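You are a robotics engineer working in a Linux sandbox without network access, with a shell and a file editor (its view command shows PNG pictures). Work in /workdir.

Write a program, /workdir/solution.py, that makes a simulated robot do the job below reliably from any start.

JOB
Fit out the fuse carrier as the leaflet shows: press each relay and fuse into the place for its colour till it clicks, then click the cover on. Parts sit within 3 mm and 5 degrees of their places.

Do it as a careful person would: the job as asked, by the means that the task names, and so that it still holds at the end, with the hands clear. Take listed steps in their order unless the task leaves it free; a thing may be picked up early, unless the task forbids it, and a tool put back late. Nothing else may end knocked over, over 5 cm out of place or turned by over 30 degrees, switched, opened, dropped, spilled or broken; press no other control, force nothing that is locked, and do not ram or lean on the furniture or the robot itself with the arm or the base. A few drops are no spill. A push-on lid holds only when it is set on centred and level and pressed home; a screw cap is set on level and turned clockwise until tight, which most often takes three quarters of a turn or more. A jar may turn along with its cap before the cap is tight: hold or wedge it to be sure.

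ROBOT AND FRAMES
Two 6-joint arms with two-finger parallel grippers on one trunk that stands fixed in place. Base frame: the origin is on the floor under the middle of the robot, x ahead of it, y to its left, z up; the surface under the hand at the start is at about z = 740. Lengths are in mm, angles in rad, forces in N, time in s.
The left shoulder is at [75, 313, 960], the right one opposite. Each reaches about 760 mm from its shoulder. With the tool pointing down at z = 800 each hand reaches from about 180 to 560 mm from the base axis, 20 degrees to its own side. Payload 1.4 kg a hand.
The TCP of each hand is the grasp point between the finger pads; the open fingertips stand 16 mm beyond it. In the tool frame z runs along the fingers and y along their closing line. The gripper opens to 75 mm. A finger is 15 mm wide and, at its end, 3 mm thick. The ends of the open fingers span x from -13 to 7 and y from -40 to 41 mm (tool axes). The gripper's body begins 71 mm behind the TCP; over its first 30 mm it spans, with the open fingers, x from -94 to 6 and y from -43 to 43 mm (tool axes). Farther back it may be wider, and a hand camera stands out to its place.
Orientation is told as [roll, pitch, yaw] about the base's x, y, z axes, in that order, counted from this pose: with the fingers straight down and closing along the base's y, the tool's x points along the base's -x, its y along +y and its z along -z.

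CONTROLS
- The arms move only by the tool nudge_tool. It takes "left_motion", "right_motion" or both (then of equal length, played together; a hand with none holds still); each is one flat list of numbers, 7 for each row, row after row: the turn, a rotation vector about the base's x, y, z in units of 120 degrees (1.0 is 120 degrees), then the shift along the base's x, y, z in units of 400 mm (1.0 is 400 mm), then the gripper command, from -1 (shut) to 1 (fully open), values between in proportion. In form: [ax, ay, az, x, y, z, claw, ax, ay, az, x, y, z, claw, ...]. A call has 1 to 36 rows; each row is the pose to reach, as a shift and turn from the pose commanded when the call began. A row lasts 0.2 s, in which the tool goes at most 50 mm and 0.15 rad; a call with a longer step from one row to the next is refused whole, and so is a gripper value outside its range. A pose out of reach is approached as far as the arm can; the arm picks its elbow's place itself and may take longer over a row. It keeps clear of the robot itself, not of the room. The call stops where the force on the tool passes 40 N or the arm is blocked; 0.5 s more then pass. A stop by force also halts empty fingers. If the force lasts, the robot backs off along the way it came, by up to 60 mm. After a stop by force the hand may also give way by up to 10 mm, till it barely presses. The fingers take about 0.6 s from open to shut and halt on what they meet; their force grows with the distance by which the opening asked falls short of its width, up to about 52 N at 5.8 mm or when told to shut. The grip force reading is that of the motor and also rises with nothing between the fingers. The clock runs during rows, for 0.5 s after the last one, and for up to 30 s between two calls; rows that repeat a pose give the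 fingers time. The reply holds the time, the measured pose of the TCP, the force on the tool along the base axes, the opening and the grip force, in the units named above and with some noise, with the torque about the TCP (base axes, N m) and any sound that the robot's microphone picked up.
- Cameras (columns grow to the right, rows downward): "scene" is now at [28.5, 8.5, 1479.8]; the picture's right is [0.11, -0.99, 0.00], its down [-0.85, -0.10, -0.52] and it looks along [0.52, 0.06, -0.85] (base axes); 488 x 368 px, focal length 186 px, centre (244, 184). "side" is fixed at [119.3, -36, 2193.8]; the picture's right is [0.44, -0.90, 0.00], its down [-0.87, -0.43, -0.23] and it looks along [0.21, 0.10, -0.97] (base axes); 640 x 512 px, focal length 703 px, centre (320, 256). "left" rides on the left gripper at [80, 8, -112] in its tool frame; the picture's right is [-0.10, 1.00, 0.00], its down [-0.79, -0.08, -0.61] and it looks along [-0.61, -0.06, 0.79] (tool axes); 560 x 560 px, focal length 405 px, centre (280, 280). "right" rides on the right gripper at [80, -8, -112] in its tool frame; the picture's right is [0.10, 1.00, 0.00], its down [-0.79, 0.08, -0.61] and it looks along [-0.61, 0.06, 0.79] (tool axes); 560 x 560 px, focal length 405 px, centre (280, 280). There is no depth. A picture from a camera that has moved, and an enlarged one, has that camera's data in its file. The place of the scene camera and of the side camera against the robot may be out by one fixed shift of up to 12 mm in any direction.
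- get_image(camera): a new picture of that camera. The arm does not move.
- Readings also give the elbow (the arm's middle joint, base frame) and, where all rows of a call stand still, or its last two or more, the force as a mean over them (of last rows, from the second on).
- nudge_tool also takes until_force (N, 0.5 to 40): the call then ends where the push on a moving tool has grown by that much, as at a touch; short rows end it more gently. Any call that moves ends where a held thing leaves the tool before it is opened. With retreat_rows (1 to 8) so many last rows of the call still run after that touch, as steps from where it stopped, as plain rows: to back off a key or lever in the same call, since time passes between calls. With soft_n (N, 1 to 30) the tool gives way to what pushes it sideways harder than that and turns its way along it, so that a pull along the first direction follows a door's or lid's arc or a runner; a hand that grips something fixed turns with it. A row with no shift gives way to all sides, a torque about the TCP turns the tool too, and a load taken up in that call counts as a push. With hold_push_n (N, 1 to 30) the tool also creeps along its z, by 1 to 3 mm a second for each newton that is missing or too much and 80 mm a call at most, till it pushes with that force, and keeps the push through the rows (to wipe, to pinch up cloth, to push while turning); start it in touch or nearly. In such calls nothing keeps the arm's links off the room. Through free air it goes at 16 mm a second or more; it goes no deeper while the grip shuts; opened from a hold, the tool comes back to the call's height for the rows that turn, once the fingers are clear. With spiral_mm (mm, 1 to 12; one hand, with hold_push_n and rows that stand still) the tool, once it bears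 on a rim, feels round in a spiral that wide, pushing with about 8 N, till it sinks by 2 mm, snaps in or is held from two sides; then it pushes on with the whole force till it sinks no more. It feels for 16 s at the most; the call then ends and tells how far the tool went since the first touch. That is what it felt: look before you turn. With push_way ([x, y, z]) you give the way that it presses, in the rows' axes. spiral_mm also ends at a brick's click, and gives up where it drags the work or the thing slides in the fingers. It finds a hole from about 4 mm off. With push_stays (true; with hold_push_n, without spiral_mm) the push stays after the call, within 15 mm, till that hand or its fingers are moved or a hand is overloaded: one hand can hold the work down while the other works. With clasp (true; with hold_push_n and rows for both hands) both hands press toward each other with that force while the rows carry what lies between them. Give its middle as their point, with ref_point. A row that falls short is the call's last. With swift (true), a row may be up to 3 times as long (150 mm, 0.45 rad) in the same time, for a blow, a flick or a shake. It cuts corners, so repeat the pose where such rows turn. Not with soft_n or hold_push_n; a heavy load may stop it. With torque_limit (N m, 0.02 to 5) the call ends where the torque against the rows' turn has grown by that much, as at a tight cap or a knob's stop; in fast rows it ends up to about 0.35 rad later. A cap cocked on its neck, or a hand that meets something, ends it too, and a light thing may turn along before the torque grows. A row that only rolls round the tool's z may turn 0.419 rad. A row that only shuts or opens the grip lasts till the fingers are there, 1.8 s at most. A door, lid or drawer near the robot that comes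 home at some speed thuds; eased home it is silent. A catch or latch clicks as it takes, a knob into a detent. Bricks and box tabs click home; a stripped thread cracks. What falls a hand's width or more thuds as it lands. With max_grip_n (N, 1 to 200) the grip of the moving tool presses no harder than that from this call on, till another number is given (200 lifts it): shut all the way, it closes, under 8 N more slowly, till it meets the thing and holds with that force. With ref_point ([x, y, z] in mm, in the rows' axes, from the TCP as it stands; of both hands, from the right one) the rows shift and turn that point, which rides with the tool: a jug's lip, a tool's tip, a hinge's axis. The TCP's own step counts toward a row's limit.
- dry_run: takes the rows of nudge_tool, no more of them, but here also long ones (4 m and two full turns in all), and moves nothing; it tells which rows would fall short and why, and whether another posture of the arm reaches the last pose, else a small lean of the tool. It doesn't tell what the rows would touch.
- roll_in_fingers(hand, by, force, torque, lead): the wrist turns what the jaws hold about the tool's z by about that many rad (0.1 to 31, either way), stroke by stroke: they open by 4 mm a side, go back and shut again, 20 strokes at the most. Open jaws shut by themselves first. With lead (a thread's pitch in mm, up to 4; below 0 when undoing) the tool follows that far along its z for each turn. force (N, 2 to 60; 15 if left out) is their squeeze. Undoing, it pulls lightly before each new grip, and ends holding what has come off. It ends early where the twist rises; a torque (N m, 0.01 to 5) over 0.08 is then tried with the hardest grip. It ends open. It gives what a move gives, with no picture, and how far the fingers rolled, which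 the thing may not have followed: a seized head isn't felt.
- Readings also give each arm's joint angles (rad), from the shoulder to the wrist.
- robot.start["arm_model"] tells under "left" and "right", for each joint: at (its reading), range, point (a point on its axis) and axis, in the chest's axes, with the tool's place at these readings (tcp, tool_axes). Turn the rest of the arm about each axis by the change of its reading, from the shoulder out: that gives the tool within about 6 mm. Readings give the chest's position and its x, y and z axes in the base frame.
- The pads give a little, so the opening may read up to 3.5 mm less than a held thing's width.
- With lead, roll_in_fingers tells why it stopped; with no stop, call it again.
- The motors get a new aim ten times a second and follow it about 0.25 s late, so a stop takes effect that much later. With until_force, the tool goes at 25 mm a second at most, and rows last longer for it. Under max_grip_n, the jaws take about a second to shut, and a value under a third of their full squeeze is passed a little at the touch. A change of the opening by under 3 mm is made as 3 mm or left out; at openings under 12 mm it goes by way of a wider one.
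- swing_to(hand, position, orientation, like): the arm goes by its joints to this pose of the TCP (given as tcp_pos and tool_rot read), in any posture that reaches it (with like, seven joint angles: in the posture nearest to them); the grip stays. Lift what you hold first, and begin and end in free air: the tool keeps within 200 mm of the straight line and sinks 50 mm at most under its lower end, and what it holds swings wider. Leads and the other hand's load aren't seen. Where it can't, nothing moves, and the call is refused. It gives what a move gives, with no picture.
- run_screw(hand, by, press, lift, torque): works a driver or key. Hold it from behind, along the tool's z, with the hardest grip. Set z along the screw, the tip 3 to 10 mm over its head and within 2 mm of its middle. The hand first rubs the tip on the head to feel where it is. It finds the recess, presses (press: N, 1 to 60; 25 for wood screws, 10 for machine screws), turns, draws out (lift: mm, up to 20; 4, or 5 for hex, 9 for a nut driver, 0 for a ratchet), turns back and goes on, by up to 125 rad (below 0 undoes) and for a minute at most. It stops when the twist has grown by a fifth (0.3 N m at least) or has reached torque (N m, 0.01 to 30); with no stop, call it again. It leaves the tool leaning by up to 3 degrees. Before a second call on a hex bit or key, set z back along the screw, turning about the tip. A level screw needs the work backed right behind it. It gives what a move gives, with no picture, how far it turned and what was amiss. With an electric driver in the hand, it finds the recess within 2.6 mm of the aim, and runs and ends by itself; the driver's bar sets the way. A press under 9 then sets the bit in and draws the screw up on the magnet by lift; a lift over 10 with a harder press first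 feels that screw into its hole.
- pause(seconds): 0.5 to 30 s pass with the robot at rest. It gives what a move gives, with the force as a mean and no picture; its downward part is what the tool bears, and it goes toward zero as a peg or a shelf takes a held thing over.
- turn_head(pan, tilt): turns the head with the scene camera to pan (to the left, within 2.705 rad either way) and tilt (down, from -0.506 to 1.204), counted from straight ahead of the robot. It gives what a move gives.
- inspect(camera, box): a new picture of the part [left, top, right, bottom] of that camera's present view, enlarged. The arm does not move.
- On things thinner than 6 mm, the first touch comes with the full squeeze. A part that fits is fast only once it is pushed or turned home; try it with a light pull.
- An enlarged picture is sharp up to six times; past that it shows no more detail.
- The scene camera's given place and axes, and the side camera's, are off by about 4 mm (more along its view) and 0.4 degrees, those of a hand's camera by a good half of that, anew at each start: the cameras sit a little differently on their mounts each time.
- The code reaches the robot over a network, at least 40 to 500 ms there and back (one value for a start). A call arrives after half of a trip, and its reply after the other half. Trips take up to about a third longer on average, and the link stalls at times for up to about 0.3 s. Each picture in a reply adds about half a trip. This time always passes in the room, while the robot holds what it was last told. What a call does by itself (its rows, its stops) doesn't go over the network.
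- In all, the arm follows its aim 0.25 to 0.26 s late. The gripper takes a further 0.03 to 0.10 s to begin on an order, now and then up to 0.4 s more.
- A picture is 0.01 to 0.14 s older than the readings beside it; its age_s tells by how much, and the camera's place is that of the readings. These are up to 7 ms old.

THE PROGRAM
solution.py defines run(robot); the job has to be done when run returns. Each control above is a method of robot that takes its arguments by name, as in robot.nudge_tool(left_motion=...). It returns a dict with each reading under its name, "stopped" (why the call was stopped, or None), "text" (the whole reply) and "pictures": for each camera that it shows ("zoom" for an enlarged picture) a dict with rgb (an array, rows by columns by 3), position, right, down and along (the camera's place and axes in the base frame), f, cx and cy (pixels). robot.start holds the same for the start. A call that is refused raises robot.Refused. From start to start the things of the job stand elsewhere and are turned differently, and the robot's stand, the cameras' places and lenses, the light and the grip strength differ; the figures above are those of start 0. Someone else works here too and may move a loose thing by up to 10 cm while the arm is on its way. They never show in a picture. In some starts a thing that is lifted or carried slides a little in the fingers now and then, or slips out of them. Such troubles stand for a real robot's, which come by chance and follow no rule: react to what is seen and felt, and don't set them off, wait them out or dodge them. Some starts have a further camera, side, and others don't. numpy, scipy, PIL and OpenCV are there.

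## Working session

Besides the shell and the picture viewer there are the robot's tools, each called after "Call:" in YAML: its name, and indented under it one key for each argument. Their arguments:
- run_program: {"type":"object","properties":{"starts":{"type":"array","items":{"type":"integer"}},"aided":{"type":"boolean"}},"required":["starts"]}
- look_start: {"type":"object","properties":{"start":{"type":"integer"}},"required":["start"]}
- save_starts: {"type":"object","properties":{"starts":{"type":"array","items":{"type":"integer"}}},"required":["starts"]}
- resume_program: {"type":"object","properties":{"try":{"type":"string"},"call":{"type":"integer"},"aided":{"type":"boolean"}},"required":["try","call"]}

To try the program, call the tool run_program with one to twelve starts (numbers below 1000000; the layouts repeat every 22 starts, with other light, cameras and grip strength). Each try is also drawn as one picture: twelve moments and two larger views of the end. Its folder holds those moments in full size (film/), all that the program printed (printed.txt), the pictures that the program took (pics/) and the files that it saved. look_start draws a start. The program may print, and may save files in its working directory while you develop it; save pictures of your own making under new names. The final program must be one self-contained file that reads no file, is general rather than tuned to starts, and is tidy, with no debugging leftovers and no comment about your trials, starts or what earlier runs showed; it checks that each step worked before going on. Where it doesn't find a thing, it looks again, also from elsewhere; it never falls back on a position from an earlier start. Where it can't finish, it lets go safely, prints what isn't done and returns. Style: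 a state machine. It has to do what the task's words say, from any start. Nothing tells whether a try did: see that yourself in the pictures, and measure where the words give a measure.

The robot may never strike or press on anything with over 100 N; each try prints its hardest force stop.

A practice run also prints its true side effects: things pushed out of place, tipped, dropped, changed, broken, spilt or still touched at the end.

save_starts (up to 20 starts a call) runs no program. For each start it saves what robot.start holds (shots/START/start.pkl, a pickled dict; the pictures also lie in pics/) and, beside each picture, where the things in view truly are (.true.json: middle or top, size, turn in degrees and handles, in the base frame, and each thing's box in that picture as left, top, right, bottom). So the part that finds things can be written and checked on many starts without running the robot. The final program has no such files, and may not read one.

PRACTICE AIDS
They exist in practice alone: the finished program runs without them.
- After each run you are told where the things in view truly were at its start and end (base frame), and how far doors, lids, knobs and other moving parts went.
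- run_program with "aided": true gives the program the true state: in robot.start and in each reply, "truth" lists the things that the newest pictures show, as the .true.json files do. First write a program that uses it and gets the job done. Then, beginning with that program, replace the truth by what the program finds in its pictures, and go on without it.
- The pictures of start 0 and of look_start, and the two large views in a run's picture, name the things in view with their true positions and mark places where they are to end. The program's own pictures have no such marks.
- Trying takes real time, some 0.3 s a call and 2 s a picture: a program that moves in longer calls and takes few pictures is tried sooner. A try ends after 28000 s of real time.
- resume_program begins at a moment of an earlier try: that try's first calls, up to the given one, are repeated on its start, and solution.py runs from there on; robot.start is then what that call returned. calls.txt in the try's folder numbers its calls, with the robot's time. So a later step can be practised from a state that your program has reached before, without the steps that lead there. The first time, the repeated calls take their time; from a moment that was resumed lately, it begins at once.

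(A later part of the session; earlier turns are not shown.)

View /workdir/v/m1.png

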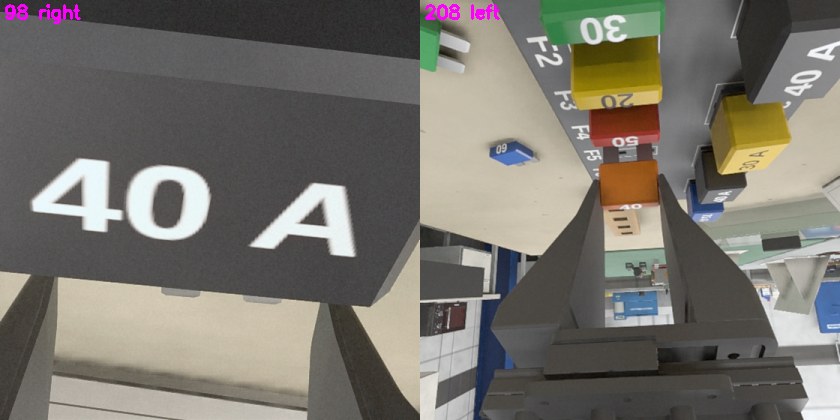

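```bash
cd /workdir && wc -l src/* && cat src/a_geometry.py src/b_kinematics.py src/h_robot.py
```

```text
   173 src/a_geometry.py
    68 src/b_kinematics.py
   142 src/c_vision.py
   139 src/d_carrier.py
    71 src/e_shapes.py
   173 src/f_sight.py
    53 src/g_hand.py
   300 src/h_robot.py
    62 src/i_calibration.py
   232 src/j_scene.py
   327 src/k_planner.py
   571 src/l_job.py
  2311 total
"""Fit out a fuse carrier with two arms: relays, then fuses, then the cover.

The print on the carrier serves as the target on which both arms and the head
camera are calibrated. A part that lies on its side is picked up by one hand
and taken over from its top by the other, which sets it into its place under
the eye of its own camera and presses it home.

Lengths are in mm and angles in rad. A pose is a 4 x 4 matrix.
"""
import itertools
from dataclasses import dataclass
from enum import Enum, auto

import cv2
import numpy as np
from scipy.optimize import least_squares
from scipy.spatial import ConvexHull
from scipy.spatial.distance import cdist
from scipy.spatial.transform import Rotation

# ---------------------------------------------------------------- geometry

EX, EY, EZ = np.eye(3)
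DEG = np.pi / 180


def unit(v):
    return v / np.maximum(np.linalg.norm(v, axis=-1, keepdims=True), 1e-12)


def length(v):
    return np.linalg.norm(v, axis=-1)


def pose(rotation=np.eye(3), position=(0, 0, 0)):
    rotation, position = np.asarray(rotation), np.asarray(position)
    out = np.zeros(np.broadcast_shapes(rotation.shape[:-2], position.shape[:-1]) + (4, 4))
    out[..., :3, :3], out[..., :3, 3], out[..., 3, 3] = rotation, position, 1
    return out


def shift(position):
    return pose(position=position)


def turn(axis, angle):
    """The pose that is turned about coordinate axis 0, 1 or 2."""
    out = np.tile(np.eye(4), np.shape(angle) + (1, 1))
    a, b = (axis + 1) % 3, (axis + 2) % 3
    out[..., a, a] = out[..., b, b] = np.cos(angle)
    out[..., b, a] = np.sin(angle)
    out[..., a, b] = -out[..., b, a]
    return out


def inverse(frame):
    back = np.swapaxes(frame[..., :3, :3], -1, -2)
    return pose(back, -(back @ frame[..., :3, 3:])[..., 0])


def place(frame, points):
    """Points given in a frame, as seen from outside of it."""
    points = np.asarray(points, float)
    offset = frame[..., :3, 3] if points.ndim == 1 else frame[..., None, :3, 3]
    return points @ np.swapaxes(frame[..., :3, :3], -1, -2) + offset


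def from_twist(twist):
    """The pose for a shift and a rotation vector."""
    twist = np.asarray(twist, float)
    return pose(Rotation.from_rotvec(twist[..., 3:]).as_matrix(), twist[..., :3])


def to_twist(frame):
    return np.concatenate([frame[..., :3, 3], Rotation.from_matrix(frame[..., :3, :3]).as_rotvec()], -1)


def offset_between(start, end):
    """The shift and turn from one pose to another, in the outer axes."""
    return to_twist(pose(end[..., :3, :3] @ np.swapaxes(start[..., :3, :3], -1, -2),
                         end[..., :3, 3] - start[..., :3, 3]))


def moved(frame, offset):
    """A pose shifted and turned about its own origin, in the outer axes."""
    step = from_twist(offset)
    return pose(step[..., :3, :3] @ frame[..., :3, :3], step[..., :3, 3] + frame[..., :3, 3])


def heading(direction):
    return np.arctan2(direction[..., 1], direction[..., 0])


def grid(*values):
    """All combinations of the given values, one array for each argument."""
    return [g.ravel() for g in np.meshgrid(*values, indexing="ij")]


def vectors(x=0.0, y=0.0, z=0.0):
    return np.stack(np.broadcast_arrays(x, y, z), -1).astype(float)


def corners(xs, ys, zs):
    return vectors(*grid(xs, ys, zs))


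CUBE = corners((-1, 1), (-1, 1), (-1, 1))
COMPASS = unit(np.delete(corners((-1, 0, 1), (-1, 0, 1), (-1, 0, 1)), 13, axis=0))


@dataclass
class Solid:
    """A convex body: its corners, and the planes that bound it."""
    corners: np.ndarray
    normals: np.ndarray
    levels: np.ndarray

    @staticmethod
    def around(points):
        hull = ConvexHull(points)
        normals = unit(np.unique(np.vstack([hull.equations[:, :3], COMPASS]).round(4) + 0.0, axis=0))
        return Solid(points[hull.vertices], normals, (points @ normals.T).max(0))

    @staticmethod
    def block(half_x, half_y, low, high):
        return Solid.around(corners((-half_x, half_x), (-half_y, half_y), (low, high)))

    def at(self, frame):
        normals = self.normals @ frame[:3, :3].T
        return Solid(place(frame, self.corners), normals, self.levels + normals @ frame[:3, 3])

    def grown(self, margin):
        outward = np.sign(self.corners - self.corners.mean(0))
        return Solid(self.corners + margin * outward, self.normals, self.levels + margin)

    def distance(self, points):
        """Signed distance of points, a little short near edges."""
        return (points @ self.normals.T - self.levels).max(-1)

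    def hides(self, points, eye, margin=0.0):
        """Whether the body, grown by a margin, lies between the eye and each point."""
        rates = (points - eye) @ self.normals.T + 1e-9
        times = (self.levels + margin - self.normals @ eye) / rates
        return np.where(rates < 0, times, 0).max(-1) < np.where(rates > 0, times, 1).min(-1)


def hidden_by(solids, points, eye, margin=1.0):
    hidden = np.zeros(points.shape[:-1], bool)
    for solid in solids:
        hidden |= solid.hides(points, eye, margin)
    return hidden


def clearance(solids, points, most=40.0):
    """Distance of each point from the nearest body, up to a most."""
    flat = points.reshape(-1, 3)
    out = np.full(len(flat), float(most))
    low, high = flat.min(0, initial=np.inf), flat.max(0, initial=-np.inf)
    for solid in solids:
        start, end = solid.corners.min(0) - most, solid.corners.max(0) + most
        if (start < high).all() and (end > low).all():
            near = np.flatnonzero(flat[:, 2] < end[2])
            near = near[((flat[near] > start) & (flat[near] < end)).all(1)]
            out[near] = np.minimum(out[near], solid.distance(flat[near]))
    return out.reshape(points.shape[:-1])


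class Setback(Exception):
    """A step has not worked; the state machine decides how to go on."""


def trace(*words):  # DEV
    pass  # DEV
# -------------------------------------------------------------- kinematics

UPPER_ARM, FOREARM, ELBOW_BEND = 264.0, 252.2, 0.2402
SHOULDER_OUT, WRIST = 20.0, 74.0
WRIST_TO_TCP = np.array([44.0, 0.0, 166.5])
STIFFNESS = np.array([80, 80, 80, 10, 10, 10]) * 1000.0   # N mm / rad
JOINT_LOW = np.array([-2.0, -1.0, ELBOW_BEND + 0.12, -1.52, -1.45, -2.03])
JOINT_HIGH = np.array([2.0, 2.0, 2.85, 1.52, 1.45, 2.03])
POINTING_DOWN = turn(1, np.pi)


def link_frames(stand, joints):
    """The frames at the six joints and, last, at the TCP, of an arm that stands at a pose."""
    q = np.moveaxis(np.asarray(joints), -1, 0)
    steps = [stand @ turn(2, q[0]),
             shift(EX * SHOULDER_OUT) @ turn(1, q[1]),
             shift(EZ * UPPER_ARM) @ turn(1, q[2] - ELBOW_BEND),
             shift(EZ * FOREARM) @ turn(1, q[3] + ELBOW_BEND),
             shift(EZ * WRIST) @ turn(0, -q[4]),
             turn(2, q[5]),
             shift(WRIST_TO_TCP)]
    return list(itertools.accumulate(steps, np.matmul))


def forward(stand, joints):
    return link_frames(stand, joints)[-1]


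def solve_joints(stand, tool):
    """Joint angles for tool poses; the elbow lies below its range where a pose is too far."""
    tool = inverse(stand) @ tool
    wrist = place(tool, -WRIST_TO_TCP)
    azimuth = heading(wrist)
    local = turn(2, -azimuth) @ tool
    pitch = np.arctan2(local[..., 0, 2], local[..., 2, 2]) % (2 * np.pi)
    sway = np.arcsin(np.clip(local[..., 1, 2], -1, 1))
    roll = heading((turn(0, sway) @ turn(1, -pitch) @ local)[..., :3, 0])
    out = length(wrist[..., :2]) - SHOULDER_OUT - WRIST * np.sin(pitch)
    up = wrist[..., 2] - WRIST * np.cos(pitch)
    cosine = (out ** 2 + up ** 2 - UPPER_ARM ** 2 - FOREARM ** 2) / (2 * UPPER_ARM * FOREARM)
    bend = np.arccos(np.clip(cosine, -1, 1)) - np.maximum(cosine - 1, 0)
    shoulder = np.arctan2(out, up) - np.arctan2(FOREARM * np.sin(bend), UPPER_ARM + FOREARM * np.cos(bend))
    elbow = bend + ELBOW_BEND
    return np.stack([azimuth, shoulder, elbow, pitch - shoulder - elbow, sway, roll], -1)


def joint_room(joints):
    """How far the nearest joint is from the end of its range."""
    return np.minimum(joints - JOINT_LOW, JOINT_HIGH - joints).min(-1)


def jacobian(stand, joints, point):
    """Shift of a point on the tool and turn of the tool for each joint, 6 x 6."""
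    frames = np.array(link_frames(stand, joints)[:6])
    axes = np.einsum("nij,nj->ni", frames[:, :3, :3], [EZ, EY, EY, EY, -EX, EZ])
    return np.vstack([np.cross(axes, point - frames[:, :3, 3]).T, axes.T])


def gravity_load(stand, joints):
    """Rough torque of the arm's own weight on each joint, as a share of its usual most."""
    frames = link_frames(stand, joints)
    masses = [(1.2, 1, 132.0), (1.0, 2, 126.0), (0.45, 3, 37.0), (0.4, 4, 0.0), (0.6, 5, 70.0)]
    loads = []
    for joint, (axis, most) in enumerate(zip([EZ, EY, EY, EY, -EX, EZ], [1, 1100, 600, 150, 50, 1])):
        lever = sum(mass * (place(frames[link], EZ * along) - frames[joint][..., :3, 3])
                    for mass, link, along in masses if link >= joint)
        loads.append((np.cross(lever, -EZ) * (frames[joint][..., :3, :3] @ axis)).sum(-1) / most)
    return np.stack(loads, -1)
# --------------------------------------------------------------- the robot

FULL_OPENING = 75.0
ROW_SHIFT, ROW_TURN, MOST_ROWS = 45.0, 0.135, 36
AIM_SCATTER = np.array([0.4] * 3 + [0.0012] * 3)
ROW_UNITS = np.array([400.0] * 3 + [120 * DEG] * 3)
# Prior spread of what is calibrated: joint offsets, sag, play, the camera's seat and the arm's stand.
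ARM_PRIOR = np.array([[0.02, 0.02, 0.02, 0.05, 0.06, 0.06],
                      [1e-5, 0.01, 0.01, 0.01, 0.005, 1e-5],
                      [0.002, 0.001, 0.001, 0.002, 0.003, 0.003],
                      [2.0, 2.0, 5.0, 0.004, 0.004, 0.004],
                      [4.0, 4.0, 2.0, 0.008, 0.008, 1e-5]])


def camera_pose(picture):
    axes = np.column_stack([picture["right"], picture["down"], picture["along"]])
    return pose(Rotation.from_matrix(axes).as_matrix(), picture["position"])


class Lag:
    """Learns by how much each joint rests short of its aim: a steady part, and one from friction."""

    def __init__(self):
        self.parts = np.column_stack([np.zeros(6), [0.004, 0.012, 0.010, 0.007, 0.006, 0.006]])
        self.doubt = np.tile(np.diag([0.01, 0.004]) ** 2, (6, 1, 1))

    def expected(self, way):
        return self.parts[:, 0] + self.parts[:, 1] * way

    def unsettle(self, amount):
        self.doubt += np.diag([0.01, 0.002]) ** 2 * amount ** 2

    def learn(self, way, lag, noise):
        for joint in np.flatnonzero(np.abs(way) > 0.99):
            share = np.array([1, way[joint]])
            pull = self.doubt[joint] @ share
            gain = pull / (share @ pull + noise[joint] ** 2)
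            self.parts[joint] += gain * np.clip(lag[joint] - share @ self.parts[joint], -0.06, 0.06)
            self.doubt[joint] -= np.outer(gain, pull)
        self.parts[:, 1] = np.clip(self.parts[:, 1], 0.001, 0.04)


class Arm:
    """One arm's latest readings, and what calibration says about its true pose."""

    def __init__(self, name, start):
        self.name = name
        chest = pose(np.transpose(start["chest axes"]), start["chest position"])
        axis, shoulder = place(chest, start["arm_model"][name]["point"][:2])
        self.base = np.array([axis[0], axis[1], shoulder[2]])
        self.drawn_stand = shift(self.base)
        self.errors = np.zeros_like(ARM_PRIOR)
        self.lag = Lag()
        self.drift = np.zeros(6)   # the way that each joint last went, from -1 to 1
        self.joints = None
        self.read(start)
        self.aim = self.joints     # where the motors are told to go
        self.adrift = False        # after a stop that is only roughly known
        self.opening = self.width
        self.drawn_mount = inverse(forward(self.drawn_stand, self.joints)) @ camera_pose(start["pictures"][name])
        self.hand = Hand(self.drawn_mount)
        self.part = None           # what the hand holds
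        self.hold = None           # and its pose in the tool frame

    def read(self, reply):
        turned = pose(Rotation.from_euler("xyz", reply[self.name + "_tool_rot"]).as_matrix())
        self.note_pose(shift(reply[self.name + "_tcp_pos"]) @ turned @ POINTING_DOWN)
        self.width = reply[self.name + "_width"]
        self.force = np.array(reply[self.name + "_contact_force"])  # DEV
        self.torque = np.array(reply[self.name + "_ft_torque"]) * 1000  # DEV

    def note_pose(self, reading):
        joints = solve_joints(self.drawn_stand, reading)
        if self.joints is not None:
            self.drift = np.clip(self.drift + (joints - self.joints) / 0.002, -1, 1)
        self.joints = joints

    def misreading(self, joints, drift=0.0):
        return self.errors[0] + self.errors[1] * gravity_load(self.drawn_stand, joints) + self.errors[2] * drift

    def frames_at(self, joints, drift=0.0):
        return link_frames(self.stand, joints + self.misreading(joints, drift))

    def tool_at(self, joints, drift=0.0):
        return self.frames_at(joints, drift)[-1]

    def joints_for(self, tool):
        """The readings at which the tool truly has this pose."""
        joints = solve_joints(self.stand, tool)
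        return joints - self.misreading(joints - self.errors[0])

    @property
    def tool(self):
        return self.tool_at(self.joints, self.drift)

    def solids(self, joints=None, loaded=False):
        """The bulk of the hand, of the arm's links and, if asked for, of what it holds."""
        frames = self.frames_at(self.joints if joints is None else joints, self.drift)
        load = self.part.shape.solids(frames[-1] @ self.hold) if loaded and self.part else []
        return self.hand.solids(self.spread, frames[-1]) + [link.at(f) for link, f in zip(LINKS, frames[1:])] + load

    @property
    def spread(self):
        """How far apart the pads are; on a held thing the opening reads less than that."""
        if self.part is None:
            return self.width
        return (self.part.shape.high - self.part.shape.low)[np.abs(self.hold[1, :3]).argmax()]

    def levers(self):
        return jacobian(self.stand, self.joints + self.misreading(self.joints), self.tool[:3, 3])

    def strain(self, joints, point, force):
        """How far the soft joints must be aimed past a posture to push straight down at a point."""
        return -force * jacobian(self.stand, joints + self.misreading(joints), point)[2] / STIFFNESS

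    @property
    def mount(self):
        return self.drawn_mount @ from_twist(self.errors[3])

    @property
    def stand(self):
        return self.drawn_stand @ from_twist(self.errors[4])


class Rig:
    """The robot's controls, in terms of joint paths and calibrated pictures."""

    def __init__(self, robot):
        self.robot = robot
        self.arms = [Arm(name, robot.start) for name in ("left", "right")]
        self.lenses = dict(robot.start["pictures"])
        self.balance = {camera: np.ones(3) for camera in self.lenses}
        self.head_error = np.eye(4)
        self.reply = robot.start
        self.clicks = 0

    def other(self, arm):
        return self.arms[arm is self.arms[0]]

    def call(self, control, **arguments):
        try:
            reply = getattr(self.robot, control)(**arguments)
        except self.robot.Refused as refusal:
            raise Setback(f"{control} was refused: {refusal}") from refusal
        if "left_tcp_pos" in reply:
            self.reply = reply
            for arm in self.arms:
                arm.read(reply)
        self.clicks += any(sound in reply["text"] for sound in ("click", "snap"))
        return reply

    # Pictures

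    def lens(self, camera, frame=None):
        """A camera's whole field of view, as it stands or at a given pose, without a new picture."""
        picture = self.lenses[camera]
        if frame is None:
            arm = next((a for a in self.arms if a.name == camera), None)
            frame = arm.tool @ arm.mount if arm else camera_pose(picture) @ self.head_error
        return View(camera, picture["rgb"], picture["f"], np.array([picture["cx"], picture["cy"]]) - 0.5, frame)

    def picture(self, camera, box=None):
        """A new picture of a camera's view, or of a box in it, with its colour cast taken out."""
        if box is None:
            picture = self.call("get_image", camera=camera)["pictures"][camera]
        else:
            picture = self.call("inspect", camera=camera, box=[round(v) for v in box])["pictures"]["zoom"]
        view = View(camera, np.float32(picture["rgb"] * self.balance[camera]), picture["f"],
                    np.array([picture["cx"], picture["cy"]]) - 0.5, camera_pose(picture) @ self.head_error)
        for arm in self.arms:
            if arm.name == camera:
                arm.note_pose(camera_pose(picture) @ inverse(arm.drawn_mount))
                view.frame = arm.tool @ arm.mount
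        return view

    def look(self, camera, points=None):
        """A new picture, enlarged as far as still shows the given points, and exposed for the table."""
        box = None
        if points is not None:
            lens = self.lens(camera)
            pixels = np.clip(lens.pixels(points), 0, lens.size)
            size = lens.size * np.clip((np.ptp(pixels, axis=0) / lens.size).max(), 1 / 6, 1)
            corner = np.round(np.clip((pixels.min(0) + pixels.max(0) - size) / 2, 0, lens.size - np.ceil(size)))
            box = np.r_[corner, corner + size]
        view = self.picture(camera, box)
        small = cv2.resize(view.rgb, None, fx=0.2, fy=0.2, interpolation=cv2.INTER_AREA)
        table = small[likeness(small, "table") > 0.5, 1]
        if len(table) > 0.04 * small.size:
            view.rgb *= np.clip(TABLE_COLOUR[1] / np.percentile(table, 60), 0.7, 1.4)
        trace("view", view, self)
        return view

    def panorama(self, points, zoom=5):
        """One sharp head picture of all these points, put together from enlarged ones."""
        wide = self.look("scene")
        pixels = np.clip(wide.pixels(points), 0, wide.size - 1)
        tile = wide.size // zoom
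        low = np.minimum(np.floor(pixels.min(0)), wide.size - tile)
        span = np.maximum(np.ceil(pixels.max(0)) - low, tile)
        size = tuple((span * zoom).astype(int))
        whole = View("scene", None, wide.focal * zoom, (wide.centre - low + 0.5) * zoom - 0.5, wide.frame)

        def enlarged(view, image):
            factor = whole.focal / view.focal
            return cv2.warpAffine(image, np.column_stack([np.eye(2) * factor, whole.centre - view.centre * factor]), size)

        whole.rgb = enlarged(wide, wide.rgb)
        starts = [np.linspace(0, s - t, int(np.ceil((s - 2) / (t - 2)))) for s, t in zip(span, tile)]
        for corner in np.round(low + np.column_stack(grid(*starts))):
            view = self.picture("scene", np.r_[corner, corner + tile])
            inside = enlarged(view, np.ones(view.rgb.shape[:2], np.float32)) > 0.999
            sharp = enlarged(view, view.rgb)[inside]
            whole.rgb[inside] = sharp * whole.rgb[inside].mean(0, float) / sharp.mean(0, float)
        trace("view", whole, self)
        return whole

    def balance_on_table(self, views, level, blockers):
        """Set a camera's colour balance from the table in some of its pictures."""
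        spots = corners(np.arange(250, 700, 12), np.arange(-450, 450, 12), level)
        colours = np.vstack([sample(blur(view.rgb, 1.5), view.pixels(spots))[
            view.shows(view.pixels(spots)) & ~hidden_by(blockers, spots, view.eye, 12)] for view in views])
        if len(colours) > 20:
            lit = colours[colours.sum(1) >= np.percentile(colours.sum(1), 25)]
            self.balance[views[0].camera] *= TABLE_COLOUR / np.median(lit, axis=0)

    def turn_head(self, pan, tilt):
        self.call("turn_head", pan=float(pan), tilt=float(tilt))
        self.call("pause", seconds=0.5)
        self.lenses["scene"] = self.call("get_image", camera="scene")["pictures"]["scene"]

    # Motion

    def send(self, arm, aims, **options):
        """Aim the joints at each of these in turn; tells why the arm stopped, if it did."""
        rows, last = [], arm.aim
        for aim in np.clip(aims, JOINT_LOW - (0, 0, 0.08, 0.01, 0, 0.02), JOINT_HIGH + (0, 0, 0, 0.01, 0, 0.02)):
            for count in itertools.count(1):
                stretch = np.linspace(last, aim, count + 1)
                tools = forward(arm.drawn_stand, stretch)
                steps = offset_between(tools[:-1], tools[1:])
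                if length(steps[:, :3]).max() < ROW_SHIFT and length(steps[:, 3:]).max() < ROW_TURN:
                    break
            rows.extend(stretch[1:])
            last = aim
        for first in range(0, len(rows), MOST_ROWS):
            batch = np.array(rows[first:first + MOST_ROWS])
            offsets = offset_between(forward(arm.drawn_stand, arm.aim), forward(arm.drawn_stand, batch)) / ROW_UNITS
            claw = np.full(len(batch), np.clip(2 * arm.opening / FULL_OPENING - 1, -1, 1))
            motion = np.column_stack([offsets[:, 3:], offsets[:, :3], claw]).ravel().tolist()
            stopped = self.call("nudge_tool", **{arm.name + "_motion": motion}, **options)["stopped"]
            arm.aim = batch[-1]
            if stopped:
                trace("  stopped", arm.name, stopped)
                arm.aim, arm.adrift = arm.joints, True
                arm.lag.unsettle(1)
                return stopped
        return None

    def follow(self, arm, path, free=True, strain=0.0):
        """Go along a joint path, leading each joint by its lag. In free air the lag is learnt."""
        path = np.atleast_2d(path)
        steps = np.diff(np.vstack([arm.joints, path]), axis=0)
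        ways = list(itertools.accumulate(steps / 0.0012, lambda way, step: np.clip(way + step, -1, 1), initial=0))[1:]
        stopped = self.send(arm, path + arm.lag.expected(np.array(ways)) + strain)
        arm.lag.unsettle(min(np.abs(steps).max(1).sum() + 0.03, 1))
        if free and not stopped:
            noise = length(np.linalg.pinv(arm.levers()) * AIM_SCATTER) + 0.02 * np.minimum(np.abs(steps[-1]), 0.2)
            arm.lag.learn(ways[-1], arm.aim - arm.joints, noise)
        return stopped

    def glide(self, arm, tool, pace=8.0, free=True, force=0.0):
        """Move the tool in a straight line, `pace` mm a row, bearing down with a force, and ease it to rest."""
        start = arm.tool_at(arm.joints)
        offset = offset_between(start, tool)
        span = max(length(offset[:3]), 150 * length(offset[3:]), 1.0)
        left = [0.0, 0.4]
        while left[-1] < span:
            left.append(left[-1] + min(left[-1] + 0.2, pace))
        tools = moved(start, (1 - np.array(left[-2::-1]) / span)[:, None] * offset)
        path = arm.joints_for(tools)
        strain = [arm.strain(joints, place(at, FINGERTIP), force) for joints, at in zip(path, tools)] if force else 0.0
        return self.follow(arm, path, free, strain)

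    def push(self, arm, tool, point, force):
        """From a touch, push straight down through a point toward a pose of the tool, and ease off again."""
        rising = np.linspace(0, 1, min(int(force / 1.5) + 2, 16))
        shares = np.r_[rising[1:], 1, 1, rising[:0:-4], 0]
        path = np.tile(arm.joints_for(tool), (len(shares), 1))
        return self.follow(arm, path, False, np.outer(shares, arm.strain(arm.joints, point, force)))

    def anchor(self, arm):
        """In free air, tell the arm its aim outright, so that shifts count from a known pose again."""
        tool = forward(arm.drawn_stand, arm.aim)
        turned = Rotation.from_matrix((tool @ inverse(POINTING_DOWN))[:3, :3])
        arm.adrift = False
        self.call("swing_to", hand=arm.name, position=tool[:3, 3].tolist(), orientation=turned.as_euler("xyz").tolist())

    def set_opening(self, arm, opening, **options):
        arm.opening = opening
        return self.send(arm, [arm.aim], **options)
```

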